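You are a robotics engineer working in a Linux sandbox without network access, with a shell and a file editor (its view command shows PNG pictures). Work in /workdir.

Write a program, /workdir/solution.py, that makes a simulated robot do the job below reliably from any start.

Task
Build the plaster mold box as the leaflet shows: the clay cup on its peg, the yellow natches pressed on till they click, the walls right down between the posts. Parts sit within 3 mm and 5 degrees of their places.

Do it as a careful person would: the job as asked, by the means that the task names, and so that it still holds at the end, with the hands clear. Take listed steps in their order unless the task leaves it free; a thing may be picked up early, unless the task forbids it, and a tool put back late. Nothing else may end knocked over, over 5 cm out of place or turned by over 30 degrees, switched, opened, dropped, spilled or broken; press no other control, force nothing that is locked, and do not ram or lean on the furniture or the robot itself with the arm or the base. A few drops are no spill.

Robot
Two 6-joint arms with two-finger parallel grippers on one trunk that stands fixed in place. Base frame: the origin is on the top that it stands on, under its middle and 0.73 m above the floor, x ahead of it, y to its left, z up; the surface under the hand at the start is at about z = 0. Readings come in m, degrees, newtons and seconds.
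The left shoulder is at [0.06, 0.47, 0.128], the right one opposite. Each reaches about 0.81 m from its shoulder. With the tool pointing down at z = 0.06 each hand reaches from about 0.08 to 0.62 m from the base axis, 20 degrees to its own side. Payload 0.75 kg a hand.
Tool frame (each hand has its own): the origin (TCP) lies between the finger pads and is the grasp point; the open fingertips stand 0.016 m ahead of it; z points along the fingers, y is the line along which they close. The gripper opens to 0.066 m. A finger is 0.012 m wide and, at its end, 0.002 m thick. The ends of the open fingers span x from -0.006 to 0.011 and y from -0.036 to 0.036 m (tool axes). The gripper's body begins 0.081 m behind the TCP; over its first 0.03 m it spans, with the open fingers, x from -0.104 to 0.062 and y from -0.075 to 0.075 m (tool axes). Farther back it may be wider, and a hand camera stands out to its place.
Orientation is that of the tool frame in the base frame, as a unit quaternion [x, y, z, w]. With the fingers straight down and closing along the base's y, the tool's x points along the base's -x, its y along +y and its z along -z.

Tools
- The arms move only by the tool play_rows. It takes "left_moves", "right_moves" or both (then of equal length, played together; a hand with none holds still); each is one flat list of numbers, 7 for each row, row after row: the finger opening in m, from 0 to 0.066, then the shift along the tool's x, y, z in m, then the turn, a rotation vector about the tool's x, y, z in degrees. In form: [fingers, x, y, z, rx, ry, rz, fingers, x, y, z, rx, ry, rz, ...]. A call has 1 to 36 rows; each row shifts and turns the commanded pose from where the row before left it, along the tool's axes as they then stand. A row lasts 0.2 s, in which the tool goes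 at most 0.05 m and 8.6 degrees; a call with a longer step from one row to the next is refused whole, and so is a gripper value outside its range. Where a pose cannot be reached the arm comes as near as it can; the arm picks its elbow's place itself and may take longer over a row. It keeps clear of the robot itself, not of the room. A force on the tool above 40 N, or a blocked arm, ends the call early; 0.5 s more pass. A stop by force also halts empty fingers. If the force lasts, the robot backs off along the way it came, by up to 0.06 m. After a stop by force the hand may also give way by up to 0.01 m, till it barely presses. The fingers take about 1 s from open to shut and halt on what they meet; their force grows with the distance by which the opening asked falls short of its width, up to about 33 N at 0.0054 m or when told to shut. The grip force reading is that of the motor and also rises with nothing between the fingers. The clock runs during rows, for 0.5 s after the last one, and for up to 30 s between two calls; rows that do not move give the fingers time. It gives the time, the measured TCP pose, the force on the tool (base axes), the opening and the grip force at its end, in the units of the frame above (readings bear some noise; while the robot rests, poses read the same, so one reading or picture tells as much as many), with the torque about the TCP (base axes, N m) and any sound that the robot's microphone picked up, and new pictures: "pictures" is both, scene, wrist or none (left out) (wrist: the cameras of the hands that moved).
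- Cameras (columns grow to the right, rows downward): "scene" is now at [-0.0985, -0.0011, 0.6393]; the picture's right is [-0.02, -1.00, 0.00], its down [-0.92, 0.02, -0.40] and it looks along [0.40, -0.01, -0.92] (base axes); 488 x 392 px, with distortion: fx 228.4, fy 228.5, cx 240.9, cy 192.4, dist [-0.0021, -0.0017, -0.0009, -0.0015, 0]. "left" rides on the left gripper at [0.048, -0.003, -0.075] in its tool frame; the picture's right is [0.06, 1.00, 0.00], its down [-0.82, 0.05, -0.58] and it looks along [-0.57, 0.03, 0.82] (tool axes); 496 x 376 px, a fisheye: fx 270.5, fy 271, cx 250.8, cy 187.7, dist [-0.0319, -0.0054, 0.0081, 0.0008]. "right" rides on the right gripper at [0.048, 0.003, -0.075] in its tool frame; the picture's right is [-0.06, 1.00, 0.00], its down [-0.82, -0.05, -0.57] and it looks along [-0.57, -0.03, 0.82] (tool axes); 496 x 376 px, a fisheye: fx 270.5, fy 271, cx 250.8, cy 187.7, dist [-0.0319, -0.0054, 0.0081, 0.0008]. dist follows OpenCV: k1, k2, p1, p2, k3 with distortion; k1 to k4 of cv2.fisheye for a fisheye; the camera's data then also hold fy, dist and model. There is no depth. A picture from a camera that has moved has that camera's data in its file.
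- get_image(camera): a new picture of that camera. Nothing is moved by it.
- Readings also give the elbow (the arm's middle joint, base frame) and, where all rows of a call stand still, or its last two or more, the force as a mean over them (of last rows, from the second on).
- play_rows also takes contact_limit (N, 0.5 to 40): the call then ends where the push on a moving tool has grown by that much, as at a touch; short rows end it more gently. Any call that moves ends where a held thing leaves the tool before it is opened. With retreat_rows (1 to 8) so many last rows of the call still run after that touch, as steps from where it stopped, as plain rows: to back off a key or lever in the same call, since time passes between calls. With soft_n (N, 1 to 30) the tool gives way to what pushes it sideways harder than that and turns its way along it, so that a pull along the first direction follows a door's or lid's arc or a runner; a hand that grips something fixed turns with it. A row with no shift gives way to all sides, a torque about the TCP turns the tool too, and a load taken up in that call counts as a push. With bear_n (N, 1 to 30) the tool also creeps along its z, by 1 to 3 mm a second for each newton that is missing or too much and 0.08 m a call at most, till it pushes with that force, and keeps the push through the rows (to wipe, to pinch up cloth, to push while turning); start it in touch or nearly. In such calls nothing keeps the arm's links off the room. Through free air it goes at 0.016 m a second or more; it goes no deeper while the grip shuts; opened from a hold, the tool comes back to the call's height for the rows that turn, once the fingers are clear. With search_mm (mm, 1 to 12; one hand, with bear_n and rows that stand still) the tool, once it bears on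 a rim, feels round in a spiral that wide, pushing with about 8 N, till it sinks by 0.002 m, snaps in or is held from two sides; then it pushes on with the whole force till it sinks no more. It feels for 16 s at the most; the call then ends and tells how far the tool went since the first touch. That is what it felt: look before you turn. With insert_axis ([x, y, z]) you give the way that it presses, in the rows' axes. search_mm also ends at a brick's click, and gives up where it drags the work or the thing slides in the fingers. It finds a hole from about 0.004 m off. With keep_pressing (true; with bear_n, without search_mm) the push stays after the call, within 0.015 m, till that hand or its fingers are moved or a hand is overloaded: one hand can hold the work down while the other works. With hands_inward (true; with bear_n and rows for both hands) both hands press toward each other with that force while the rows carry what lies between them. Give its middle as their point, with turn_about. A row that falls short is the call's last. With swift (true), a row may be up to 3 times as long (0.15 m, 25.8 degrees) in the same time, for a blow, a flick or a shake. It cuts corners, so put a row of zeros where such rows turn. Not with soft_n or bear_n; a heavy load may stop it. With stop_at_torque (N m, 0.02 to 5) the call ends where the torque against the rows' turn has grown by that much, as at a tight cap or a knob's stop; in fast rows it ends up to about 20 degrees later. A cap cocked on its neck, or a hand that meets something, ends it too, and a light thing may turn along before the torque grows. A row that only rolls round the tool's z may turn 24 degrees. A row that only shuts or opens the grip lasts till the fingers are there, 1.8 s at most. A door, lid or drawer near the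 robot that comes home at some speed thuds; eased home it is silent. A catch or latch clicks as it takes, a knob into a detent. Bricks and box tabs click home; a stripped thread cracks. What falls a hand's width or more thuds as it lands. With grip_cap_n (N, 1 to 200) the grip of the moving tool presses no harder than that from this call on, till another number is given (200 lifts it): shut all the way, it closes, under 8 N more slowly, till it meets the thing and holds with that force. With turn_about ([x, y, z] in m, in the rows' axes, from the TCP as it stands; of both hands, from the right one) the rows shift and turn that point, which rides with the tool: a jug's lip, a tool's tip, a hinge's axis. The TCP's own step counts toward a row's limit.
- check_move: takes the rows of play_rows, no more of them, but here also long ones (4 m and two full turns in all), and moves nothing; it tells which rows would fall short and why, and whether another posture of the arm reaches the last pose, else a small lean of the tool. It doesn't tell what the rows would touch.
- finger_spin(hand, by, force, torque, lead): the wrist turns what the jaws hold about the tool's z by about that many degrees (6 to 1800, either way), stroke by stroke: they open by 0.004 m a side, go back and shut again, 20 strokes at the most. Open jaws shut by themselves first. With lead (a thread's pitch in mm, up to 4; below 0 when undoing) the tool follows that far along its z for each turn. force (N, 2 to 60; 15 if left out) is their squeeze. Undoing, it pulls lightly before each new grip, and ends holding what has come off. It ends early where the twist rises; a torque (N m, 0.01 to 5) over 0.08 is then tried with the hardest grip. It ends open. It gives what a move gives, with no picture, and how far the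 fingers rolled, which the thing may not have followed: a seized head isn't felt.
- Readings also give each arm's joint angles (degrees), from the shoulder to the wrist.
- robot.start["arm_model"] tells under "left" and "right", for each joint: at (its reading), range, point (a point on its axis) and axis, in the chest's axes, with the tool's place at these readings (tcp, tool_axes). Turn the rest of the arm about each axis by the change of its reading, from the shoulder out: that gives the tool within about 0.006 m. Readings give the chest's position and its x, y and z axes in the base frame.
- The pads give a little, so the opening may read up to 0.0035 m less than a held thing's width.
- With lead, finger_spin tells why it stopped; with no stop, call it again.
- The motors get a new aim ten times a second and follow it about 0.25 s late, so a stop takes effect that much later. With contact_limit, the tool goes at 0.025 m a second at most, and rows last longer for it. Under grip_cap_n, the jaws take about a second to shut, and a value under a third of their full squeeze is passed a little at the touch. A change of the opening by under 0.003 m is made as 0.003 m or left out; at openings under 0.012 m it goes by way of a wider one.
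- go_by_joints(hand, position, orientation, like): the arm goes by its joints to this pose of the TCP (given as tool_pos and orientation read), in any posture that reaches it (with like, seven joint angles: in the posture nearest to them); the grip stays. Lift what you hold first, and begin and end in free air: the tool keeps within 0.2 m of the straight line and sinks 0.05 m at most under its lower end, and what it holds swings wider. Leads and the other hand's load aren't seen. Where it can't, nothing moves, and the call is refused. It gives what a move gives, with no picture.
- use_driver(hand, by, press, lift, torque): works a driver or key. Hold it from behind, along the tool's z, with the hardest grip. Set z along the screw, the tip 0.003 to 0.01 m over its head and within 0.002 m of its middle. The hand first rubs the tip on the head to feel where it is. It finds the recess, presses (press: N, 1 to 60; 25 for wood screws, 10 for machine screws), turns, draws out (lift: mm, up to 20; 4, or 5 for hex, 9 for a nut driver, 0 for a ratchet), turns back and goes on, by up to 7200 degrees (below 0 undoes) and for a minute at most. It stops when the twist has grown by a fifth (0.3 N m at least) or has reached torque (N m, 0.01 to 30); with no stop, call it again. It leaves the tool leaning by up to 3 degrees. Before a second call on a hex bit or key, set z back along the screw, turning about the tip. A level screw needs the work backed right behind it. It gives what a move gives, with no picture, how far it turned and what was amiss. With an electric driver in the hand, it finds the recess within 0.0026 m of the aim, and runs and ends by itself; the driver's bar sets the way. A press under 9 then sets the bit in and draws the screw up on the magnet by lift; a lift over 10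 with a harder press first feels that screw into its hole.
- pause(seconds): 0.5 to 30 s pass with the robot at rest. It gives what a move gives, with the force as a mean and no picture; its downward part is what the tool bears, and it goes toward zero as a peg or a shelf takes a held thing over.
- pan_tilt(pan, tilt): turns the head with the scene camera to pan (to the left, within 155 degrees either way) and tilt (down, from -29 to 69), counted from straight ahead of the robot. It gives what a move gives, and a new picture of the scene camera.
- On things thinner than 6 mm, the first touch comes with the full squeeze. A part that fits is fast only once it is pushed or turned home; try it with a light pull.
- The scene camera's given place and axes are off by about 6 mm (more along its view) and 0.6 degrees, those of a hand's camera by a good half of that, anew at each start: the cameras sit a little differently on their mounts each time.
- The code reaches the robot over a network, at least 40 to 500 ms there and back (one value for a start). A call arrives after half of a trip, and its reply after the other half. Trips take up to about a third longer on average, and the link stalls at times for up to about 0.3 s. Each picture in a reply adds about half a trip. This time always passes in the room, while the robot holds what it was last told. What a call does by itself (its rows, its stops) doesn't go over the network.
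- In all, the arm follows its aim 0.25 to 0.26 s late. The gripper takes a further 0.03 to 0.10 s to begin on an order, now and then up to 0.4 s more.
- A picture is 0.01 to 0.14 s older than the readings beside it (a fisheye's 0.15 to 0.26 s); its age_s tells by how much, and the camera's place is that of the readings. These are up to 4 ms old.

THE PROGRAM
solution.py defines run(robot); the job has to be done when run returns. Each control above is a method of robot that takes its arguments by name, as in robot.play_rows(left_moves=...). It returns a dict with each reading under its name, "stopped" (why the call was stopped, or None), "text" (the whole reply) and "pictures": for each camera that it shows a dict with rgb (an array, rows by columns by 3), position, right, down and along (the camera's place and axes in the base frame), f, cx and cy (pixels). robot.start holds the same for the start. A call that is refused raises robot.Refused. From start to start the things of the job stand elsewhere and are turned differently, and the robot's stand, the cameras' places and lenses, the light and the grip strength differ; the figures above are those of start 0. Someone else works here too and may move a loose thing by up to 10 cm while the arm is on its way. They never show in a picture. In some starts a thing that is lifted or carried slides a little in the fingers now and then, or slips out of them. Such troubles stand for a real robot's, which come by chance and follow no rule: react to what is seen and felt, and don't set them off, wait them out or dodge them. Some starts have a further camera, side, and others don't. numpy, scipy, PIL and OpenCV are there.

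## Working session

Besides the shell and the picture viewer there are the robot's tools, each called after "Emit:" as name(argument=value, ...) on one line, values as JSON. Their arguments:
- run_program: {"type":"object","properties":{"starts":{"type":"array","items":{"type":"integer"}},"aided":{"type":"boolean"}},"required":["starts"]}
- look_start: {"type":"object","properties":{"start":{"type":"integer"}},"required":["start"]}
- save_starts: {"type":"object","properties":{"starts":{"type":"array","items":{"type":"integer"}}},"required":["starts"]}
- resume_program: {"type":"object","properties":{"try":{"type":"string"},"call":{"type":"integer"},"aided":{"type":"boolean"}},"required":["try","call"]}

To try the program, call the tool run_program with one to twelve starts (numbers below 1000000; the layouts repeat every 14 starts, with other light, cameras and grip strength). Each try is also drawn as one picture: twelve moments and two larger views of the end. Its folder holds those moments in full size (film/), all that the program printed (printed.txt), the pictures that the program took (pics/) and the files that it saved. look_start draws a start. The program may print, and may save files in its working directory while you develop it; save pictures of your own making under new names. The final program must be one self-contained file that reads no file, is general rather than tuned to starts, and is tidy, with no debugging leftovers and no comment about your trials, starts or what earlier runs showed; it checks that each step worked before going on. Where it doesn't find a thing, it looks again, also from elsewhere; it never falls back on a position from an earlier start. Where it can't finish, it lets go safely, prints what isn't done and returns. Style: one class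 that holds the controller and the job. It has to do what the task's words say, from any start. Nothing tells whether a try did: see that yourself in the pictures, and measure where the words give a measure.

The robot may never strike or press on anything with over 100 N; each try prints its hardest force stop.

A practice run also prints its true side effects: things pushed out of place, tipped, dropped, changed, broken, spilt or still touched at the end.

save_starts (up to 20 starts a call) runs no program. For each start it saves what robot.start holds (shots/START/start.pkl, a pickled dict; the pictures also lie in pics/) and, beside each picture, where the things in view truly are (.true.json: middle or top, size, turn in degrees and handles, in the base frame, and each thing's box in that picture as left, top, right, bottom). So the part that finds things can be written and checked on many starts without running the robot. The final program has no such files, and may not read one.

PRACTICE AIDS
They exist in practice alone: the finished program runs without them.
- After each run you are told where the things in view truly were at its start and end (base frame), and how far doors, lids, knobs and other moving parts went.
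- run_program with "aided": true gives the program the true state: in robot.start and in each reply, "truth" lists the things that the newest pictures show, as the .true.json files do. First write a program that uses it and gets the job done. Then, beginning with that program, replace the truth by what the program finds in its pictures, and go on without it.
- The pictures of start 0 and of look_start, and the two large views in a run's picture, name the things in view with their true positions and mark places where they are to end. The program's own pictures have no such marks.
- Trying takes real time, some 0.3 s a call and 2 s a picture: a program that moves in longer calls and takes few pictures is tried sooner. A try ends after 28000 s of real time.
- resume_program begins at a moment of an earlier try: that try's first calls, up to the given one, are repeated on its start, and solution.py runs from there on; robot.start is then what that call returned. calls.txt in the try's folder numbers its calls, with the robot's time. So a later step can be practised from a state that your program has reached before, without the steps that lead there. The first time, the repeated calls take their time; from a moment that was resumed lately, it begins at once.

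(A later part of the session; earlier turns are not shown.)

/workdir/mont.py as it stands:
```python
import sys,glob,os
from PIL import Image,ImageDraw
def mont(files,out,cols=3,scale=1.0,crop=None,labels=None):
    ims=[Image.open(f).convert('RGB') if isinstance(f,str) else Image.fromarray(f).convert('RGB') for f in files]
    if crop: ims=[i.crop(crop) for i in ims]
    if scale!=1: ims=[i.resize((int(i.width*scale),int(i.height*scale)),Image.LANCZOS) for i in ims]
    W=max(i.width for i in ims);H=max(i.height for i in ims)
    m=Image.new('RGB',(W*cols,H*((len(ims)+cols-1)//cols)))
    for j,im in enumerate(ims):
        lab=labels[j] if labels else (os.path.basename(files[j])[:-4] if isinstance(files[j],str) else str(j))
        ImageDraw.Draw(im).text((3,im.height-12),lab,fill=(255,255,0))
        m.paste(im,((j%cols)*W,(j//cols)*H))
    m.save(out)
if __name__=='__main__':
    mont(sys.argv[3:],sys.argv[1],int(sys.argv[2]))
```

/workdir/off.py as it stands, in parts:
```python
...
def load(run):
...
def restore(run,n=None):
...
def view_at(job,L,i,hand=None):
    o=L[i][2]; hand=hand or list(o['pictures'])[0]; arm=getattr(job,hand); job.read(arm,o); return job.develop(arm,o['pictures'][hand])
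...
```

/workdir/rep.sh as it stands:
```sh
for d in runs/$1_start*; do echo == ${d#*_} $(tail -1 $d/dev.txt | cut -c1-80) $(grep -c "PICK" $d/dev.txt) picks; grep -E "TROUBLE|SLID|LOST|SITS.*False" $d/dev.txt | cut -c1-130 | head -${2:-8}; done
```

Emit:
run_program(starts=[21,26,28,30,33,34,35,36,37,38,39,40], aided=true)

```text
start 21: the program ran to its end; ended at 1120 s after 417 calls; force stops 0; side effects: none; picture: runs/020_start21/film.png
truly, at the start (base frame, m): clay cup model middle [0.013, 0.114, 0.027], turned -115.0 degrees; corner post middle [0.19, 0.125, 0.049], turned -66.0 degrees; corner post middle [0.278, 0.267, 0.049], turned -124.0 degrees; corner post middle [0.124, 0.307, 0.049], turned -105.0 degrees; corner post middle [0.332, 0.306, 0.049], turned -51.0 degrees; cottle wall middle [0.182, -0.2, 0.05], turned -11.0 degrees; cottle wall middle [0.173, -0.245, 0.05], turned -11.0 degrees; cottle wall middle [0.164, -0.29, 0.05], turned -11.0 degrees; cottle wall middle [0.155, -0.335, 0.05], turned -11.0 degrees; yellow natch middle [0.126, 0.152, 0.01], turned 99.0 degrees; yellow natch middle [0.076, 0.337, 0.01], turned 123.0 degrees; yellow natch middle [0.029, 0.273, 0.01], turned 126.0 degrees; totem leaflet middle [0.275, -0.751, 0.133], turned 0.0 degrees; wall rack middle [0.168, -0.267, 0.012], turned -101.0 degrees; glaze jar middle [0.645, -0.72, 0.053], turned 14.0 degrees; mold box leaflet middle [0.431, -0.106, 0.133], turned -90.0 degrees
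truly, at the end (base frame, m): clay cup model middle [0.174, -0.015, 0.055], turned 48.0 degrees; corner post middle [0.243, -0.085, 0.059], turned -91.0 degrees; corner post middle [0.104, 0.056, 0.059], turned 180.0 degrees; corner post middle [0.103, -0.084, 0.059], turned -90.0 degrees; corner post middle [0.244, 0.055, 0.059], turned 0.0 degrees; cottle wall middle [0.173, 0.055, 0.066], turned 180.0 degrees; cottle wall middle [0.173, -0.085, 0.066], turned 0.0 degrees; cottle wall middle [0.103, -0.014, 0.066], turned 90.0 degrees; cottle wall middle [0.243, -0.015, 0.066], turned -90.0 degrees; yellow natch middle [0.21, 0.021, 0.038], turned -151.0 degrees; yellow natch middle [0.138, 0.022, 0.038], turned -36.0 degrees; yellow natch middle [0.209, -0.051, 0.038], turned -180.0 degrees; wall rack middle [0.169, -0.267, 0.012], turned -102.0 degrees; mold box leaflet middle [0.431, -0.106, 0.133], turned -90.0 degrees; mold board middle [0.173, -0.015, 0.02], turned -90.0 degrees; totem leaflet middle [0.275, -0.751, 0.133], turned 0.0 degrees
Another attempt at the natch 3: the natch does not go on.
Another attempt at the left wall: the left wall does not sit right.
Not done: cup.

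start 26: the program ran to its end; ended at 926 s after 340 calls; force stops 0; side effects: none; picture: runs/020_start26/film.png
truly, at the start (base frame, m): clay cup model middle [0.13, 0.201, 0.027], turned -102.0 degrees; corner post middle [0.25, 0.209, 0.049], turned -114.0 degrees; corner post middle [0.241, 0.26, 0.049], turned -114.0 degrees; corner post middle [0.213, 0.348, 0.049], turned -96.0 degrees; corner post middle [0.32, 0.43, 0.049], turned -68.0 degrees; cottle wall middle [0.192, -0.214, 0.05], turned -37.0 degrees; cottle wall middle [0.165, -0.251, 0.05], turned -37.0 degrees; cottle wall middle [0.137, -0.287, 0.05], turned -37.0 degrees; cottle wall middle [0.109, -0.324, 0.05], turned -37.0 degrees; yellow natch middle [0.021, 0.199, 0.01], turned 93.0 degrees; yellow natch middle [0.154, 0.345, 0.01], turned 102.0 degrees; yellow natch middle [-0.02, 0.334, 0.01], turned 123.0 degrees; totem leaflet middle [0.275, -0.701, 0.133], turned 0.0 degrees; glaze jar middle [0.645, -0.67, 0.053], turned 14.0 degrees; wall rack middle [0.151, -0.269, 0.012], turned -127.0 degrees; glaze jar middle [0.76, -0.655, 0.053], turned 0.0 degrees
truly, at the end (base frame, m): clay cup model middle [0.174, 0.033, 0.055], turned -99.0 degrees; corner post middle [0.104, 0.103, 0.059], turned -90.0 degrees; corner post middle [0.244, 0.103, 0.059], turned -90.0 degrees; corner post middle [0.104, -0.036, 0.059], turned 0.0 degrees; corner post middle [0.244, -0.037, 0.059], turned 179.0 degrees; cottle wall middle [0.173, 0.103, 0.066], turned 179.0 degrees; cottle wall middle [0.243, 0.034, 0.066], turned -90.0 degrees; cottle wall middle [0.104, 0.034, 0.066], turned 90.0 degrees; cottle wall middle [0.173, -0.037, 0.066], turned 0.0 degrees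; yellow natch middle [0.21, 0.069, 0.038], turned -120.0 degrees; yellow natch middle [0.138, 0.069, 0.038], turned 16.0 degrees; yellow natch middle [0.21, -0.003, 0.038], turned -158.0 degrees; wall rack middle [0.15, -0.27, 0.012], turned -127.0 degrees; mold box leaflet middle [0.411, 0.106, 0.133], turned -90.0 degrees; totem leaflet middle [0.275, -0.701, 0.133], turned 0.0 degrees; mold board middle [0.174, 0.033, 0.02], turned -90.0 degrees
Not done: cup.

start 28: the program ran to its end; ended at 899 s after 378 calls; force stops 0; side effects: none; picture: runs/020_start28/film.png
truly, at the start (base frame, m): clay cup model middle [0.124, 0.169, 0.027], turned -74.0 degrees; corner post middle [0.254, 0.139, 0.049], turned -51.0 degrees; corner post middle [0.203, 0.127, 0.049], turned -87.0 degrees; corner post middle [0.243, 0.249, 0.049], turned -60.0 degrees; corner post middle [0.204, 0.299, 0.049], turned -111.0 degrees; cottle wall middle [0.148, -0.192, 0.05], turned 0.0 degrees; cottle wall middle [0.148, -0.238, 0.05], turned 0.0 degrees; cottle wall middle [0.148, -0.284, 0.05], turned 0.0 degrees; cottle wall middle [0.148, -0.33, 0.05], turned 0.0 degrees; yellow natch middle [0.148, 0.236, 0.01], turned 90.0 degrees; yellow natch middle [0.08, 0.313, 0.01], turned 88.0 degrees; totem leaflet middle [0.275, -0.751, 0.133], turned 0.0 degrees; wall rack middle [0.148, -0.261, 0.012], turned -90.0 degrees; glaze jar middle [0.645, -0.72, 0.053], turned 14.0 degrees; mold box leaflet middle [0.396, -0.089, 0.133], turned -88.0 degrees
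truly, at the end (base frame, m): clay cup model middle [0.174, -0.015, 0.055], turned -74.0 degrees; corner post middle [0.104, 0.054, 0.059], turned -90.0 degrees; corner post middle [0.244, 0.054, 0.059], turned -180.0 degrees; corner post middle [0.105, -0.086, 0.059], turned -89.0 degrees; corner post middle [0.244, -0.086, 0.059], turned 179.0 degrees; cottle wall middle [0.174, 0.054, 0.066], turned -180.0 degrees; cottle wall middle [0.105, -0.016, 0.066], turned 90.0 degrees; cottle wall middle [0.244, -0.015, 0.066], turned 90.0 degrees; cottle wall middle [0.175, -0.085, 0.066], turned -180.0 degrees; yellow natch middle [0.21, -0.052, 0.038], turned 122.0 degrees; yellow natch middle [0.138, 0.02, 0.038], turned -29.0 degrees; yellow natch middle [0.21, 0.02, 0.038], turned -137.0 degrees; wall rack middle [0.148, -0.261, 0.012], turned -90.0 degrees; mold box leaflet middle [0.396, -0.089, 0.133], turned -88.0 degrees; mold board middle [0.174, -0.016, 0.02], turned -90.0 degrees; totem leaflet middle [0.275, -0.751, 0.133], turned 0.0 degrees
Not done: cup.

start 30: the program ran to its end; ended at 909 s after 362 calls; force stops 0; side effects: none; picture: runs/020_start30/film.png
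truly, at the start (base frame, m): clay cup model middle [0.056, 0.183, 0.027], turned -79.0 degrees; corner post middle [0.219, 0.119, 0.049], turned -69.0 degrees; corner post middle [0.265, 0.149, 0.049], turned -76.0 degrees; corner post middle [0.268, 0.269, 0.049], turned -88.0 degrees; corner post middle [0.21, 0.362, 0.049], turned -97.0 degrees; cottle wall middle [0.194, -0.18, 0.05], turned 1.0 degrees; cottle wall middle [0.195, -0.226, 0.05], turned 1.0 degrees; cottle wall middle [0.195, -0.272, 0.05], turned 1.0 degrees; cottle wall middle [0.196, -0.318, 0.05], turned 1.0 degrees; yellow natch middle [0.205, 0.218, 0.01], turned 111.0 degrees; yellow natch middle [0.133, 0.258, 0.01], turned 105.0 degrees; totem leaflet middle [0.275, -0.751, 0.133], turned 0.0 degrees; wall rack middle [0.195, -0.249, 0.012], turned -89.0 degrees; glaze jar middle [0.645, -0.72, 0.053], turned 14.0 degrees; mold box leaflet middle [0.408, -0.083, 0.133], turned -91.0 degrees
truly, at the end (base frame, m): clay cup model middle [0.174, -0.018, 0.055], turned -64.0 degrees; corner post middle [0.104, -0.087, 0.059], turned 180.0 degrees; corner post middle [0.104, 0.053, 0.059], turned 180.0 degrees; corner post middle [0.244, 0.053, 0.059], turned -180.0 degrees; corner post middle [0.244, -0.087, 0.059], turned -180.0 degrees; cottle wall middle [0.244, -0.016, 0.066], turned 90.0 degrees; cottle wall middle [0.173, 0.053, 0.066], turned -180.0 degrees; cottle wall middle [0.173, -0.087, 0.066], turned 0.0 degrees; cottle wall middle [0.104, -0.017, 0.066], turned 90.0 degrees; yellow natch middle [0.21, 0.019, 0.038], turned -119.0 degrees; yellow natch middle [0.138, 0.019, 0.038], turned 17.0 degrees; yellow natch middle [0.21, -0.053, 0.038], turned 135.0 degrees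; wall rack middle [0.195, -0.25, 0.012], turned -89.0 degrees; mold box leaflet middle [0.408, -0.083, 0.133], turned -91.0 degrees; mold board middle [0.174, -0.017, 0.02], turned -90.0 degrees; totem leaflet middle [0.275, -0.751, 0.133], turned 0.0 degrees
Not done: cup.

start 33: the program ran to its end; ended at 908 s after 331 calls; force stops 0; side effects: none; picture: runs/020_start33/film.png
truly, at the start (base frame, m): clay cup model middle [0.042, 0.198, 0.027], turned -104.0 degrees; corner post middle [0.133, 0.134, 0.049], turned -120.0 degrees; corner post middle [0.184, 0.188, 0.049], turned -102.0 degrees; corner post middle [0.292, 0.205, 0.049], turned -52.0 degrees; corner post middle [0.35, 0.37, 0.049], turned -70.0 degrees; cottle wall middle [0.083, -0.185, 0.05], turned -15.0 degrees; cottle wall middle [0.071, -0.23, 0.05], turned -15.0 degrees; cottle wall middle [0.059, -0.274, 0.05], turned -15.0 degrees; cottle wall middle [0.047, -0.319, 0.05], turned -15.0 degrees; yellow natch middle [0.012, 0.261, 0.01], turned 65.0 degrees; yellow natch middle [-0.014, 0.334, 0.01], turned 107.0 degrees; yellow natch middle [0.202, 0.367, 0.01], turned 62.0 degrees; totem leaflet middle [0.275, -0.751, 0.133], turned 0.0 degrees; glaze jar middle [0.645, -0.72, 0.053], turned 14.0 degrees; mold box leaflet middle [0.397, -0.05, 0.133], turned -91.0 degrees; wall rack middle [0.065, -0.252, 0.012], turned -105.0 degrees
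truly, at the end (base frame, m): clay cup model middle [0.174, -0.017, 0.055], turned -73.0 degrees; corner post middle [0.104, -0.087, 0.059], turned -89.0 degrees; corner post middle [0.244, -0.087, 0.059], turned -90.0 degrees; corner post middle [0.104, 0.053, 0.059], turned 180.0 degrees; corner post middle [0.244, 0.053, 0.059], turned 179.0 degrees; cottle wall middle [0.173, 0.053, 0.066], turned 0.0 degrees; cottle wall middle [0.103, -0.016, 0.066], turned -90.0 degrees; cottle wall middle [0.244, -0.016, 0.066], turned -90.0 degrees; cottle wall middle [0.174, -0.086, 0.066], turned 0.0 degrees; yellow natch middle [0.21, -0.053, 0.038], turned 120.0 degrees; yellow natch middle [0.21, 0.019, 0.038], turned -89.0 degrees; yellow natch middle [0.138, 0.019, 0.038], turned -119.0 degrees; wall rack middle [0.065, -0.253, 0.012], turned -105.0 degrees; mold box leaflet middle [0.397, -0.05, 0.133], turned -91.0 degrees; mold board middle [0.174, -0.017, 0.02], turned -90.0 degrees; totem leaflet middle [0.275, -0.751, 0.133], turned 0.0 degrees
Not done: cup.

start 34: the program ran to its end; ended at 822 s after 271 calls; force stops 0; side effects: none; picture: runs/020_start34/film.png
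truly, at the start (base frame, m): clay cup model middle [0.07, 0.225, 0.027], turned -112.0 degrees; corner post middle [0.154, 0.172, 0.049], turned -122.0 degrees; corner post middle [0.229, 0.257, 0.049], turned -124.0 degrees; corner post middle [0.209, 0.393, 0.049], turned -107.0 degrees; corner post middle [0.36, 0.312, 0.049], turned -85.0 degrees; cottle wall middle [0.155, -0.22, 0.05], turned 16.0 degrees; cottle wall middle [0.168, -0.265, 0.05], turned 16.0 degrees; cottle wall middle [0.181, -0.309, 0.05], turned 16.0 degrees; cottle wall middle [0.194, -0.353, 0.05], turned 16.0 degrees; yellow natch middle [-0.004, 0.32, 0.01], turned 91.0 degrees; yellow natch middle [-0.006, 0.362, 0.01], turned 92.0 degrees; yellow natch middle [0.172, 0.342, 0.01], turned 122.0 degrees; totem leaflet middle [0.275, -0.701, 0.133], turned 0.0 degrees; wall rack middle [0.175, -0.287, 0.012], turned -74.0 degrees; glaze jar middle [0.645, -0.67, 0.053], turned 14.0 degrees; glaze jar middle [0.76, -0.655, 0.053], turned 0.0 degrees
truly, at the end (base frame, m): clay cup model middle [0.174, 0.034, 0.055], turned -91.0 degrees; corner post middle [0.215, 0.187, 0.012], turned -109.0 degrees; corner post middle [0.244, -0.037, 0.059], turned -180.0 degrees; corner post middle [0.104, -0.037, 0.059], turned -90.0 degrees; corner post middle [0.244, 0.103, 0.059], turned 90.0 degrees; cottle wall middle [0.155, -0.22, 0.05], turned 16.0 degrees; cottle wall middle [0.168, -0.265, 0.05], turned 16.0 degrees; cottle wall middle [0.181, -0.309, 0.05], turned 16.0 degrees; cottle wall middle [0.194, -0.353, 0.05], turned 16.0 degrees; yellow natch middle [0.21, -0.003, 0.038], turned 166.0 degrees; yellow natch middle [0.138, 0.069, 0.038], turned 25.0 degrees; yellow natch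 middle [0.21, 0.069, 0.038], turned 91.0 degrees; wall rack middle [0.175, -0.287, 0.012], turned -74.0 degrees; totem leaflet middle [0.275, -0.701, 0.133], turned 0.0 degrees; mold board middle [0.174, 0.033, 0.02], turned -90.0 degrees; mold box leaflet middle [0.439, -0.033, 0.133], turned -90.0 degrees
Another attempt at the far left post: the post is not between the fingers.
Another attempt at the near left post: no post is found that the left hand can take.
Another attempt at the near left post: no post is found that the left hand can take.
Another attempt at the near left post: no post is found that the left hand can take.
Another attempt at the near left post: no post is found that the left hand can take.
Another attempt at the near left post: no post is found that the left hand can take.
Another attempt at the near left post: no post is found that the left hand can take.
Giving up: the near left post could not be put in place.
Not done: near left post, left wall, far wall, near wall, right wall.

start 35: the program ran to its end; ended at 833 s after 338 calls; force stops 0; side effects: none; picture: runs/020_start35/film.png
truly, at the start (base frame, m): clay cup model middle [0.013, 0.114, 0.027], turned -115.0 degrees; corner post middle [0.19, 0.125, 0.049], turned -66.0 degrees; corner post middle [0.278, 0.267, 0.049], turned -124.0 degrees; corner post middle [0.124, 0.307, 0.049], turned -105.0 degrees; corner post middle [0.332, 0.306, 0.049], turned -51.0 degrees; cottle wall middle [0.182, -0.2, 0.05], turned -11.0 degrees; cottle wall middle [0.173, -0.245, 0.05], turned -11.0 degrees; cottle wall middle [0.164, -0.29, 0.05], turned -11.0 degrees; cottle wall middle [0.155, -0.335, 0.05], turned -11.0 degrees; yellow natch middle [0.126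, 0.152, 0.01], turned 99.0 degrees; yellow natch middle [0.076, 0.337, 0.01], turned 123.0 degrees; yellow natch middle [0.029, 0.273, 0.01], turned 126.0 degrees; totem leaflet middle [0.275, -0.751, 0.133], turned 0.0 degrees; wall rack middle [0.168, -0.267, 0.012], turned -101.0 degrees; glaze jar middle [0.645, -0.72, 0.053], turned 14.0 degrees; mold box leaflet middle [0.431, -0.106, 0.133], turned -90.0 degrees
truly, at the end (base frame, m): clay cup model middle [0.174, -0.017, 0.055], turned 50.0 degrees; corner post middle [0.244, -0.087, 0.059], turned -90.0 degrees; corner post middle [0.104, 0.054, 0.059], turned 180.0 degrees; corner post middle [0.103, -0.086, 0.059], turned -91.0 degrees; corner post middle [0.244, 0.054, 0.059], turned -1.0 degrees; cottle wall middle [0.173, 0.054, 0.066], turned 180.0 degrees; cottle wall middle [0.104, -0.016, 0.066], turned 90.0 degrees; cottle wall middle [0.243, -0.016, 0.066], turned 90.0 degrees; cottle wall middle [0.174, -0.087, 0.066], turned 180.0 degrees; yellow natch middle [0.21, 0.019, 0.038], turned -153.0 degrees; yellow natch middle [0.138, 0.02, 0.038], turned 0.0 degrees; yellow natch middle [0.21, -0.053, 0.038], turned -178.0 degrees; wall rack middle [0.168, -0.268, 0.012], turned -102.0 degrees; mold box leaflet middle [0.431, -0.106, 0.133], turned -90.0 degrees; mold board middle [0.174, -0.016, 0.02], turned -90.0 degrees; totem leaflet middle [0.275, -0.751, 0.133], turned 0.0 degrees
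Not done: cup.

start 36: the program ran to its end; ended at 897 s after 330 calls; force stops 0; side effects: none; picture: runs/020_start36/film.png
truly, at the start (base frame, m): clay cup model middle [0.037, 0.226, 0.027], turned -59.0 degrees; corner post middle [0.169, 0.169, 0.049], turned -99.0 degrees; corner post middle [0.313, 0.29, 0.049], turned -100.0 degrees; corner post middle [0.236, 0.32, 0.049], turned -99.0 degrees; corner post middle [0.284, 0.406, 0.049], turned -52.0 degrees; cottle wall middle [0.206, -0.211, 0.05], turned -20.0 degrees; cottle wall middle [0.191, -0.254, 0.05], turned -20.0 degrees; cottle wall middle [0.175, -0.298, 0.05], turned -20.0 degrees; cottle wall middle [0.159, -0.341, 0.05], turned -20.0 degrees; yellow natch middle [0.169, 0.217, 0.01], turned 76.0 degrees; yellow natch middle [0.06, 0.293, 0.01], turned 93.0 degrees; yellow natch middle [0.032, 0.347, 0.01], turned 68.0 degrees; totem leaflet middle [0.275, -0.701, 0.133], turned 0.0 degrees; wall rack middle [0.183, -0.276, 0.012], turned -110.0 degrees; glaze jar middle [0.645, -0.67, 0.053], turned 14.0 degrees; glaze jar middle [0.76, -0.655, 0.053], turned 0.0 degrees
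truly, at the end (base frame, m): clay cup model middle [0.174, 0.033, 0.055], turned -43.0 degrees; corner post middle [0.244, -0.037, 0.059], turned -90.0 degrees; corner post middle [0.104, 0.103, 0.059], turned -90.0 degrees; corner post middle [0.244, 0.103, 0.059], turned 180.0 degrees; corner post middle [0.104, -0.037, 0.059], turned 0.0 degrees; cottle wall middle [0.174, 0.103, 0.066], turned 180.0 degrees; cottle wall middle [0.243, 0.033, 0.066], turned 90.0 degrees; cottle wall middle [0.104, 0.033, 0.066], turned 90.0 degrees; cottle wall middle [0.173, -0.037, 0.066], turned 180.0 degrees; yellow natch middle [0.21, 0.069, 0.038], turned 16.0 degrees; yellow natch middle [0.21, -0.003, 0.038], turned 144.0 degrees; yellow natch middle [0.138, 0.069, 0.038], turned -39.0 degrees; wall rack middle [0.183, -0.276, 0.012], turned -110.0 degrees; totem leaflet middle [0.275, -0.701, 0.133], turned 0.0 degrees; mold board middle [0.174, 0.033, 0.02], turned -90.0 degrees; mold box leaflet middle [0.41, -0.023, 0.133], turned -94.0 degrees
Another attempt at the far wall: the wall is no longer where it was.
Not done: cup.

start 37: the program ran to its end; ended at 874 s after 350 calls; force stops 0; side effects: none; picture: runs/020_start37/film.png
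truly, at the start (base frame, m): clay cup model middle [0.142, 0.244, 0.027], turned -82.0 degrees; corner post middle [0.155, 0.125, 0.049], turned -89.0 degrees; corner post middle [0.368, 0.153, 0.049], turned -108.0 degrees; corner post middle [0.244, 0.332, 0.049], turned -89.0 degrees; corner post middle [0.347, 0.253, 0.049], turned -66.0 degrees; cottle wall middle [0.239, -0.221, 0.05], turned -3.0 degrees; cottle wall middle [0.236, -0.267, 0.05], turned -3.0 degrees; cottle wall middle [0.234, -0.313, 0.05], turned -3.0 degrees; cottle wall middle [0.231, -0.359, 0.05], turned -3.0 degrees; yellow natch middle [0.015, 0.292, 0.01], turned 114.0 degrees; yellow natch middle [0.181, 0.362, 0.01], turned 83.0 degrees; yellow natch middle [0.124, 0.35, 0.01], turned 113.0 degrees; wall rack middle [0.235, -0.29, 0.012], turned -93.0 degrees; totem leaflet middle [0.275, -0.751, 0.133], turned 0.0 degrees; mold box leaflet middle [0.432, -0.146, 0.133], turned -89.0 degrees; glaze jar middle [0.645, -0.72, 0.053], turned 14.0 degrees
truly, at the end (base frame, m): clay cup model middle [0.174, -0.016, 0.055], turned -82.0 degrees; corner post middle [0.244, -0.087, 0.059], turned -91.0 degrees; corner post middle [0.104, 0.054, 0.059], turned 180.0 degrees; corner post middle [0.244, 0.053, 0.059], turned -180.0 degrees; corner post middle [0.104, -0.087, 0.059], turned -90.0 degrees; cottle wall middle [0.244, -0.016, 0.066], turned 90.0 degrees; cottle wall middle [0.173, -0.087, 0.066], turned 0.0 degrees; cottle wall middle [0.103, -0.016, 0.066], turned 90.0 degrees; cottle wall middle [0.173, 0.053, 0.066], turned 180.0 degrees; yellow natch middle [0.21, -0.053, 0.038], turned 180.0 degrees; yellow natch middle [0.21, 0.019, 0.038], turned 180.0 degrees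; yellow natch middle [0.138, 0.019, 0.038], turned -56.0 degrees; wall rack middle [0.235, -0.29, 0.012], turned -93.0 degrees; mold box leaflet middle [0.432, -0.146, 0.133], turned -89.0 degrees; mold board middle [0.174, -0.017, 0.02], turned -90.0 degrees; totem leaflet middle [0.275, -0.751, 0.133], turned 0.0 degrees
Not done: cup.

start 38: the program ran to its end; ended at 896 s after 320 calls; force stops 0; side effects: none; picture: runs/020_start38/film.png
truly, at the start (base frame, m): clay cup model middle [0.04, 0.186, 0.027], turned -59.0 degrees; corner post middle [0.201, 0.159, 0.049], turned -84.0 degrees; corner post middle [0.314, 0.2, 0.049], turned -121.0 degrees; corner post middle [0.258, 0.309, 0.049], turned -53.0 degrees; corner post middle [0.197, 0.35, 0.049], turned -106.0 degrees; cottle wall middle [0.134, -0.216, 0.05], turned 32.0 degrees; cottle wall middle [0.158, -0.255, 0.05], turned 32.0 degrees; cottle wall middle [0.183, -0.294, 0.05], turned 32.0 degrees; cottle wall middle [0.207, -0.333, 0.05], turned 32.0 degrees; yellow natch middle [0.159, 0.21, 0.01], turned 103.0 degrees; yellow natch middle [0.089, 0.298, 0.01], turned 96.0 degrees; yellow natch middle [0.175, 0.302, 0.01], turned 91.0 degrees; mold box leaflet middle [0.404, -0.099, 0.133], turned -95.0 degrees; mold board middle [0.174, -0.017, 0.02], turned -90.0 degrees; wall rack middle [0.171, -0.274, 0.012], turned -58.0 degrees; kit box leaflet middle [0.648, 0.033, 0.133], turned 90.0 degrees
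truly, at the end (base frame, m): clay cup model middle [0.173, -0.017, 0.055], turned -44.0 degrees; corner post middle [0.244, -0.087, 0.059], turned -90.0 degrees; corner post middle [0.103, 0.053, 0.059], turned -90.0 degrees; corner post middle [0.104, -0.087, 0.059], turned -90.0 degrees; corner post middle [0.244, 0.053, 0.059], turned -180.0 degrees; cottle wall middle [0.174, -0.087, 0.066], turned 0.0 degrees; cottle wall middle [0.103, -0.017, 0.066], turned 90.0 degrees; cottle wall middle [0.243, -0.017, 0.066], turned 90.0 degrees; cottle wall middle [0.173, 0.053, 0.066], turned -180.0 degrees; yellow natch middle [0.21, 0.019, 0.038], turned -137.0 degrees; yellow natch middle [0.21, -0.053, 0.038], turned 121.0 degrees; yellow natch middle [0.138, 0.019, 0.038], turned 2.0 degrees; wall rack middle [0.171, -0.274, 0.012], turned -58.0 degrees; mold box leaflet middle [0.404, -0.099, 0.133], turned -95.0 degrees; mold board middle [0.174, -0.017, 0.02], turned -90.0 degrees; totem leaflet middle [0.275, -0.751, 0.133], turned 0.0 degrees
Not done: cup.

start 39: the program ran to its end; ended at 927 s after 355 calls; force stops 0; side effects: none; picture: runs/020_start39/film.png
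truly, at the start (base frame, m): clay cup model middle [0.036, 0.144, 0.027], turned -97.0 degrees; corner post middle [0.185, 0.131, 0.049], turned -112.0 degrees; corner post middle [0.364, 0.219, 0.049], turned -112.0 degrees; corner post middle [0.178, 0.347, 0.049], turned -102.0 degrees; corner post middle [0.287, 0.408, 0.049], turned -119.0 degrees; cottle wall middle [0.093, -0.187, 0.05], turned 21.0 degrees; cottle wall middle [0.11, -0.23, 0.05], turned 21.0 degrees; cottle wall middle [0.126, -0.273, 0.05], turned 21.0 degrees; cottle wall middle [0.143, -0.316, 0.05], turned 21.0 degrees; yellow natch middle [0.118, 0.313, 0.01], turned 64.0 degrees; yellow natch middle [0.194, 0.254, 0.01], turned 116.0 degrees; mold box leaflet middle [0.405, -0.069, 0.133], turned -95.0 degrees; mold board middle [0.174, -0.017, 0.02], turned -90.0 degrees; wall rack middle [0.118, -0.251, 0.012], turned -69.0 degrees; kit box leaflet middle [0.648, 0.033, 0.133], turned 90.0 degrees
truly, at the end (base frame, m): clay cup model middle [0.174, -0.017, 0.055], turned -93.0 degrees; corner post middle [0.244, 0.054, 0.059], turned -90.0 degrees; corner post middle [0.104, 0.054, 0.059], turned -180.0 degrees; corner post middle [0.105, -0.087, 0.059], turned 180.0 degrees; corner post middle [0.245, -0.086, 0.059], turned -180.0 degrees; cottle wall middle [0.174, 0.054, 0.066], turned 180.0 degrees; cottle wall middle [0.174, -0.087, 0.066], turned 0.0 degrees; cottle wall middle [0.245, -0.015, 0.066], turned 90.0 degrees; cottle wall middle [0.105, -0.016, 0.066], turned 90.0 degrees; yellow natch middle [0.138, 0.019, 0.038], turned -57.0 degrees; yellow natch middle [0.21, 0.02, 0.038], turned -118.0 degrees; yellow natch middle [0.211, -0.052, 0.038], turned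 131.0 degrees; wall rack middle [0.118, -0.251, 0.012], turned -69.0 degrees; mold box leaflet middle [0.405, -0.069, 0.133], turned -95.0 degrees; mold board middle [0.174, -0.016, 0.02], turned -90.0 degrees; totem leaflet middle [0.275, -0.751, 0.133], turned 0.0 degrees
Another attempt at the cup: the cup is no longer where it was.
Another attempt at the left wall: the left wall does not sit right.
Not done: cup.

start 40: the program ran to its end; ended at 837 s after 337 calls; force stops 0; side effects: none; picture: runs/020_start40/film.png
truly, at the start (base frame, m): clay cup model middle [0.13, 0.201, 0.027], turned -102.0 degrees; corner post middle [0.25, 0.209, 0.049], turned -114.0 degrees; corner post middle [0.241, 0.26, 0.049], turned -114.0 degrees; corner post middle [0.213, 0.348, 0.049], turned -96.0 degrees; corner post middle [0.32, 0.43, 0.049], turned -68.0 degrees; cottle wall middle [0.192, -0.214, 0.05], turned -37.0 degrees; cottle wall middle [0.165, -0.251, 0.05], turned -37.0 degrees; cottle wall middle [0.137, -0.287, 0.05], turned -37.0 degrees; cottle wall middle [0.109, -0.324, 0.05], turned -37.0 degrees; yellow natch middle [0.021, 0.199, 0.01], turned 93.0 degrees; yellow natch middle [0.154, 0.345, 0.01], turned 102.0 degrees; yellow natch middle [-0.02, 0.334, 0.01], turned 123.0 degrees; totem leaflet middle [0.275, -0.701, 0.133], turned 0.0 degrees; glaze jar middle [0.645, -0.67, 0.053], turned 14.0 degrees; mold box leaflet middle [0.411, 0.106, 0.133], turned -90.0 degrees; wall rack middle [0.151, -0.269, 0.012], turned -127.0 degrees
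truly, at the end (base frame, m): clay cup model middle [0.174, 0.034, 0.055], turned -102.0 degrees; corner post middle [0.104, 0.104, 0.059], turned -90.0 degrees; corner post middle [0.244, 0.103, 0.059], turned -90.0 degrees; corner post middle [0.104, -0.036, 0.059], turned 0.0 degrees; corner post middle [0.244, -0.037, 0.059], turned 179.0 degrees; cottle wall middle [0.173, 0.103, 0.066], turned -1.0 degrees; cottle wall middle [0.104, 0.034, 0.066], turned 90.0 degrees; cottle wall middle [0.244, 0.034, 0.066], turned -90.0 degrees; cottle wall middle [0.174, -0.036, 0.066], turned 0.0 degrees; yellow natch middle [0.21, 0.069, 0.038], turned -118.0 degrees; yellow natch middle [0.138, 0.069, 0.038], turned 17.0 degrees; yellow natch middle [0.21, -0.003, 0.038], turned -149.0 degrees; wall rack middle [0.15, -0.269, 0.012], turned -127.0 degrees; mold box leaflet middle [0.411, 0.106, 0.133], turned -90.0 degrees; totem leaflet middle [0.275, -0.701, 0.133], turned 0.0 degrees; mold board middle [0.174, 0.033, 0.02], turned -90.0 degrees
Not done: cup.
```

```bash
cd /workdir; bash rep.sh 020 12 | grep -v "SITS cup" | grep -v "at \[ *-\?[0-9]"; grep -B8 -A2 "HOLD LOST" runs/020_start34/dev.txt | cut -c1-170; grep "SITS" runs/020_start33/dev.txt | tail -13;  grep -h CHOOSE runs/020_*/dev.txt | head -20
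```

```text
== start21 END 1118.1 ['cup'] 14 picks
108    hold SLID [ 0.  -0.1 -3.7  0.   0.   0. ] q 0.95 w 0.0207 at   [78, 338, 134, 122.0, 0]
146 TROUBLE Trouble('the natch does not go on') []
161 SITS natch 3 False [ 2.9 -0.1 17.8 -0.   0.  -0. ] q 0.13 s 2.00 [210, 21, 38, -151.0, 0]
294    hold SLID [-0.4 -0.2  3.2 -0.6 -0.5  0.2] q 0.75 w 0.0051 at   [182, -199, 50, -12.0, 0]
295    hold SLID [-0.1 -0.2 -3.2  0.2  0.8 -0.2] q 0.92* w 0.0051 at   [182, -200, 159, -12.0, 0]
330 SITS left wall False [ 0.7 -0.5  3.2  0.3  1.5  0.3] q 0.78 s 1.67 [173, 55, 66, 180.0, 0]
330 TROUBLE Trouble('the left wall does not sit right') []
337 SITS far wall False [ 0.1  0.1 70.9  0.1 -0.3  0.6] q 0.30 s 2.00 [173, 55, 66, 180.0, 0]
== start26 END 923.7 ['cup'] 13 picks
96    hold SLID [-0.1 -0.1 -2.8  0.  -0.   0. ] q 0.98 w 0.0205 at   [153, 346, 136, 102.0, 0]
274    hold SLID [-1.7 -0.1 -2.1 -0.2  2.8  0. ] q 1.00 w 0.0049 at   [245, 31, 163, -89.0, 3]
== start28 END 896.9 ['cup'] 13 picks
299    hold SLID [ 3.9 -0.3 -4.6  0.1 -6.2  0.1] q 0.95* w 0.0048 at   [147, -286, 163, 0.0, 0]
301    hold SLID [-3.2  0.2  4.8 -0.1  5.9 -0.2] q 0.94* w 0.0048 at   [246, -17, 169, 90.0, 6]
== start30 END 907.5 ['cup'] 13 picks
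== start33 END 906.0 ['cup'] 13 picks
== start34 END 819.9 ['near left post', 'left wall', 'far wall', 'near wall', 'right wall'] 8 picks
175    HOLD LOST w 0.0 [] [215, 187, 12, -109.0, 90]
175 TROUBLE Trouble('the post is not between the fingers') []
209 TROUBLE Trouble('no post is found that the left hand can take') []
221 TROUBLE Trouble('no post is found that the left hand can take') []
233 TROUBLE Trouble('no post is found that the left hand can take') []
245 TROUBLE Trouble('no post is found that the left hand can take') []
257 TROUBLE Trouble('no post is found that the left hand can take') []
269 TROUBLE Trouble('no post is found that the left hand can take') []
== start35 END 831.3 ['cup'] 13 picks
109    hold SLID [-0.  -0.1 -4.1  0.   0.   0. ] q 0.95 w 0.0207 at   [77, 338, 135, 123.0, 0]
231    hold SLID [-0.5  0.2  2.6  0.4 -0.1  0.1] q 0.88 w 0.0048 at   [182, -200, 50, -11.0, 1]
== start36 END 895.2 ['cup'] 14 picks
255 TROUBLE Trouble('the wall is no longer where it was') []
== start37 END 872.4 ['cup'] 13 picks
== start38 END 894.2 ['cup'] 13 picks
237    hold SLID [ 0.9  0.6  3.4 -0.2 -0.5 -0.1] q 1.00 w 0.0049 at   [244, -17, 66, 90.0, 0]
238    hold SLID [-0.2  0.3 -3.2 -0.   0.5  0. ] q 0.97 w 0.0049 at   [245, -18, 160, 90.0, 0]
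== start39 END 924.8 ['cup'] 14 picks
35 TROUBLE Trouble('the cup is no longer where it was') []
194    hold SLID [-0.1 -0.  -3.5 -0.   0.5 -0.1] q 0.90* w 0.0234 at   [108, 56, 170, -180.0, 0]
225    hold SLID [ 4.5 -0.1 -5.2  0.  -6.8 -0. ] q 0.95* w 0.005 at   [94, -186, 162, 21.0, 0]
227    hold SLID [-3.2 -0.   4.4 -0.1  4.9 -0.1] q 0.85* w 0.005 at   [245, -14, 168, 90.0, 7]
267 SITS left wall False [-1.3 -0.2  4.9  0.4  1.4  0.2] q 0.79 s 1.75 [174, 54, 66, -180.0, 0]
267 TROUBLE Trouble('the left wall does not sit right') []
274 SITS far wall False [ 0.6  0.7 75.8  0.  -0.7  0.9] q 0.23 s 2.00 [174, 54, 66, -180.0, 0]
308    hold SLID [ 4.4 -0.2 -5.2  0.1 -6.7 -0.2] q 0.95* w 0.005 at   [143, -315, 163, 21.0, 0]
310    hold SLID [-3.2  0.   5.8  0.1  4.8 -0.1] q 0.83* w 0.005 at   [102, -16, 169, 90.0, 7]
328    hold SLID [ 4.1 -0.2 -4.6  0.1 -6.1 -0. ] q 0.97* w 0.005 at   [110, -229, 165, 21.0, 0]
330    hold SLID [-3.2  0.1  4.   0.   4.7 -0.1] q 0.85* w 0.005 at   [175, -87, 167, 0.0, 6]
== start40 END 835.3 ['cup'] 13 picks
108    hold SLID [ 0.  -0.1 -3.3  0.  -0.  -0. ] q 0.97 w 0.0208 at   [153, 345, 135, 102.0, 0]
153    hold SLID [ 0.3  0.2 -3.2  0.2 -0.3 -0.1] q 0.92 w 0.0234 at   [102, -35, 171, 0.0, 0]
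166      board [ 0.3 -0.3  0.4  0.  -0.  -0.1] 114/169
166      board [ 0.5 -0.5  0.3  0.  -0.  -0.1] 147/193
166 SITS near right post True [ 0.6 -0.2 -0.6  0.  -0.1  0. ] q 0.96 s 1.85 [104, -37, 59, -90.0, 0]
167 PICK left post [152. 172.  -0. -32.] pitch 10 h 50 t 426.7
169    recheck [-0.2  0.2  0.1] q 1.00 s 1.00
170    recheck [-0.2  0.3 -0.1] q 1.00 s 1.00
172    carried 2 [ 0.3 -0.2 -1.3 -0.2 -0.1 -0.4]
173    hold [ 0.8  0.  -0.3  0.1 -0.4 -0.2] q 0.92 w 0.0234 at   [153, 172, 49, -123.0, 0]
175    HOLD LOST w 0.0 [] [215, 187, 12, -109.0, 90]
175 TROUBLE Trouble('the post is not between the fingers') []
188 SURVEY left [('post', 358, 314)]
325 SITS cup False [ 0.1 -0.2  3.4 -0.  -0.   0. ] q 0.96 s 3.00 [174, -17, 55, -73.0, 0]
329 SITS cup False [ 0.3  1.1  4.1  0.  -0.  -0. ] q 0.90 s 2.00 [174, -17, 55, -73.0, 0]
329 SITS natch 1 True [-0.7  0.1  2.7 -0.  -0.  -0. ] q 0.99 s 2.57 [210, -53, 38, 120.0, 0]
329 SITS natch 2 True [-0.1 -0.3  1.5 -0.  -0.  -0. ] q 0.97 s 2.83 [210, 19, 38, -89.0, 0]
329 SITS natch 3 True [ 0.4 -0.3  2.7  0.  -0.  -0. ] q 0.93 s 2.58 [138, 19, 38, -119.0, 0]
329 SITS far right post True [ 0.2  0.4 -0.7  0.1  0.  -0.2] q 1.00 s 2.71 [244, -87, 59, -90.0, 0]
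329 SITS near right post True [ 0.4  0.4 -0.2  0.2 -0.3  1.1] q 1.00 s 2.88 [104, -87, 59, -89.0, 0]
329 SITS far left post True [ 0.8  0.7 -1.   0.  -0.1 -1.2] q 0.95 s 2.00 [244, 53, 59, 179.0, 0]
329 SITS near left post True [-0.  -0.1 -0.1 -0.1 -0.1 -0.1] q 0.95 s 1.85 [104, 53, 59, 180.0, 0]
329 SITS left wall True [0.  0.  0.8 0.4 0.  0.1] q 1.00 s 2.00 [173, 53, 66, 0.0, 0]
329 SITS far wall True [-0.  -0.5 -1.   0.   0.4 -0.2] q 1.00 s 1.50 [244, -16, 66, -90.0, 0]
329 SITS near wall True [-0.   0.7 -0.6 -0.1  0.4  0.3] q 1.00 s 1.50 [103, -16, 66, -90.0, 0]
329 SITS right wall True [-0.   0.2 -0.  -0.2  0.3  0. ] q 0.98 s 2.30 [174, -86, 66, 0.0, 0]
99 CHOOSE natch 8 checks True
171 CHOOSE natch 4 checks True
88 CHOOSE natch 4 checks True
209 CHOOSE post 0 checks False
221 CHOOSE post 0 checks False
233 CHOOSE post 0 checks False
245 CHOOSE post 0 checks False
257 CHOOSE post 0 checks False
269 CHOOSE post 0 checks False
101 CHOOSE natch 9 checks True
281 CHOOSE wall 2 checks True
99 CHOOSE natch 4 checks True
```

View /workdir/runs/020_start34/film.png

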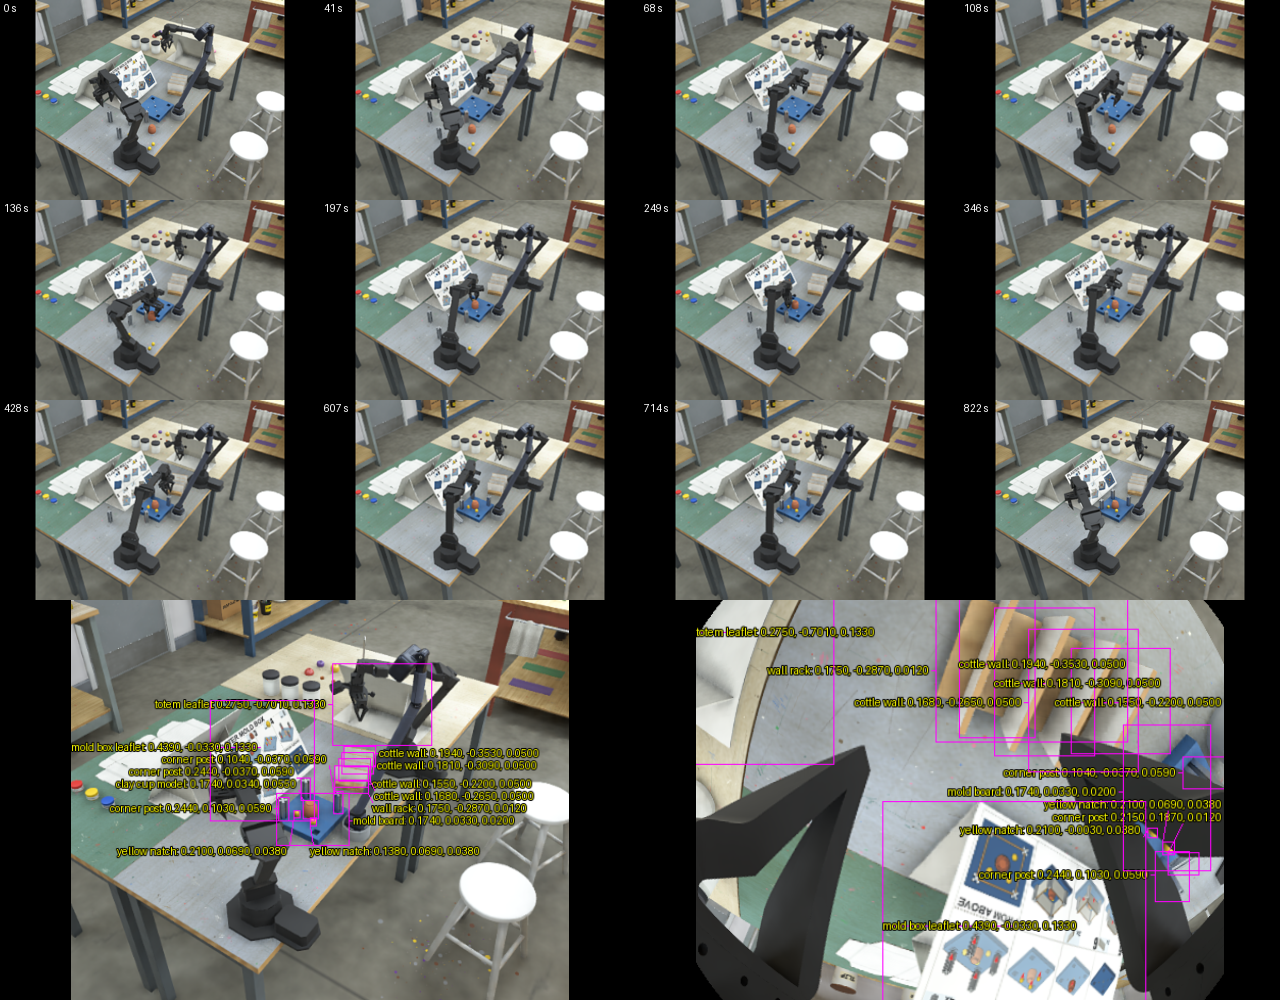

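```bash
cd /workdir && sed -n '/^100 PICK/,/^161/p;' runs/020_start21/dev.txt | cut -c1-150 | grep -v board | head -42; grep -A8 "^99 CHOOSE" runs/020_start21/dev.txt | cut -c1-150 | head -3;  grep -B4 "^255 TROUBLE" runs/020_start36/dev.txt | cut -c1-150; cat > t46.py <<'E'
from off import *
from mont import mont
L=load('020_start34')
for i in (173,174,175): print(i,L[i][0],L[i][2]['stopped'],L[i][2]['time_s'],L[i][2]['left_tool_pos'],[l for l in L[i][2]['text'].split('\n') if not l.startswith(('left_','right_','chest','head'))])
ims=[];labs=[]
for run,I in (('020_start34',(174,183,184,185)),('020_start39',(224,225,227)),('020_start28',(299,)),('020_start36',(255,)),('020_start21',(107,108,116))):
    job,L=restore(run,I[-1])
    for i in I:
        while not L[i][2]['pictures']: i-=1
        v=view_at(job,L,i); ims.append(v.image.astype(np.uint8)); labs.append(f'{run} {i}')
mont(ims,'v/a.png',4,0.8,labels=labs)
E
python3 t46.py
```

```text
99 CHOOSE natch 8 checks True
99 PICK left natch [  73.  334.    0. -135.] pitch -32 h 9 t 274.8
102    recheck [-0.7  0.2 -0. ] q 1.00 s 1.00
251      board [ 0.4 -0.  -0.  -0.  -0.1  0.3] q 0.89 s 0.43
251      board [ 0.3 -0.2 -0.5  0.  -0.1  0.1] q 0.95 s 0.70
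251 SITS left wall True [ 0.  -0.7 -1.4 -0.3 -0.5 -0. ] q 0.91 s 1.43 [174, 102, 66, -180.0, 0]
253 PICK right wall [ 192. -257.   12.  -20.] pitch -0 h 36 t 625.6
255 TROUBLE Trouble('the wall is no longer where it was') []
173 play_rows None 441.9 [0.1498, 0.1677, 0.0648] ['time_s: 441.9', "left joints allow a turn about the tool's z of: [230.0, -120.0]"]
174 play_rows stopped in row 9 (left hand): the held thing left the tool; the commanded pose is now the measured one 444.8 [0.1488, 0.1689, 0.1624] ['time_s: 444.8', "left joints allow a turn about the tool's z of: [220.0, -120.0]", 'stopped in row 9 (left hand): the held thing left the tool; the commanded pose is now the measured one']
175 go_by_joints None 445.7 [0.1488, 0.1689, 0.1624] ['time_s: 445.7']
```

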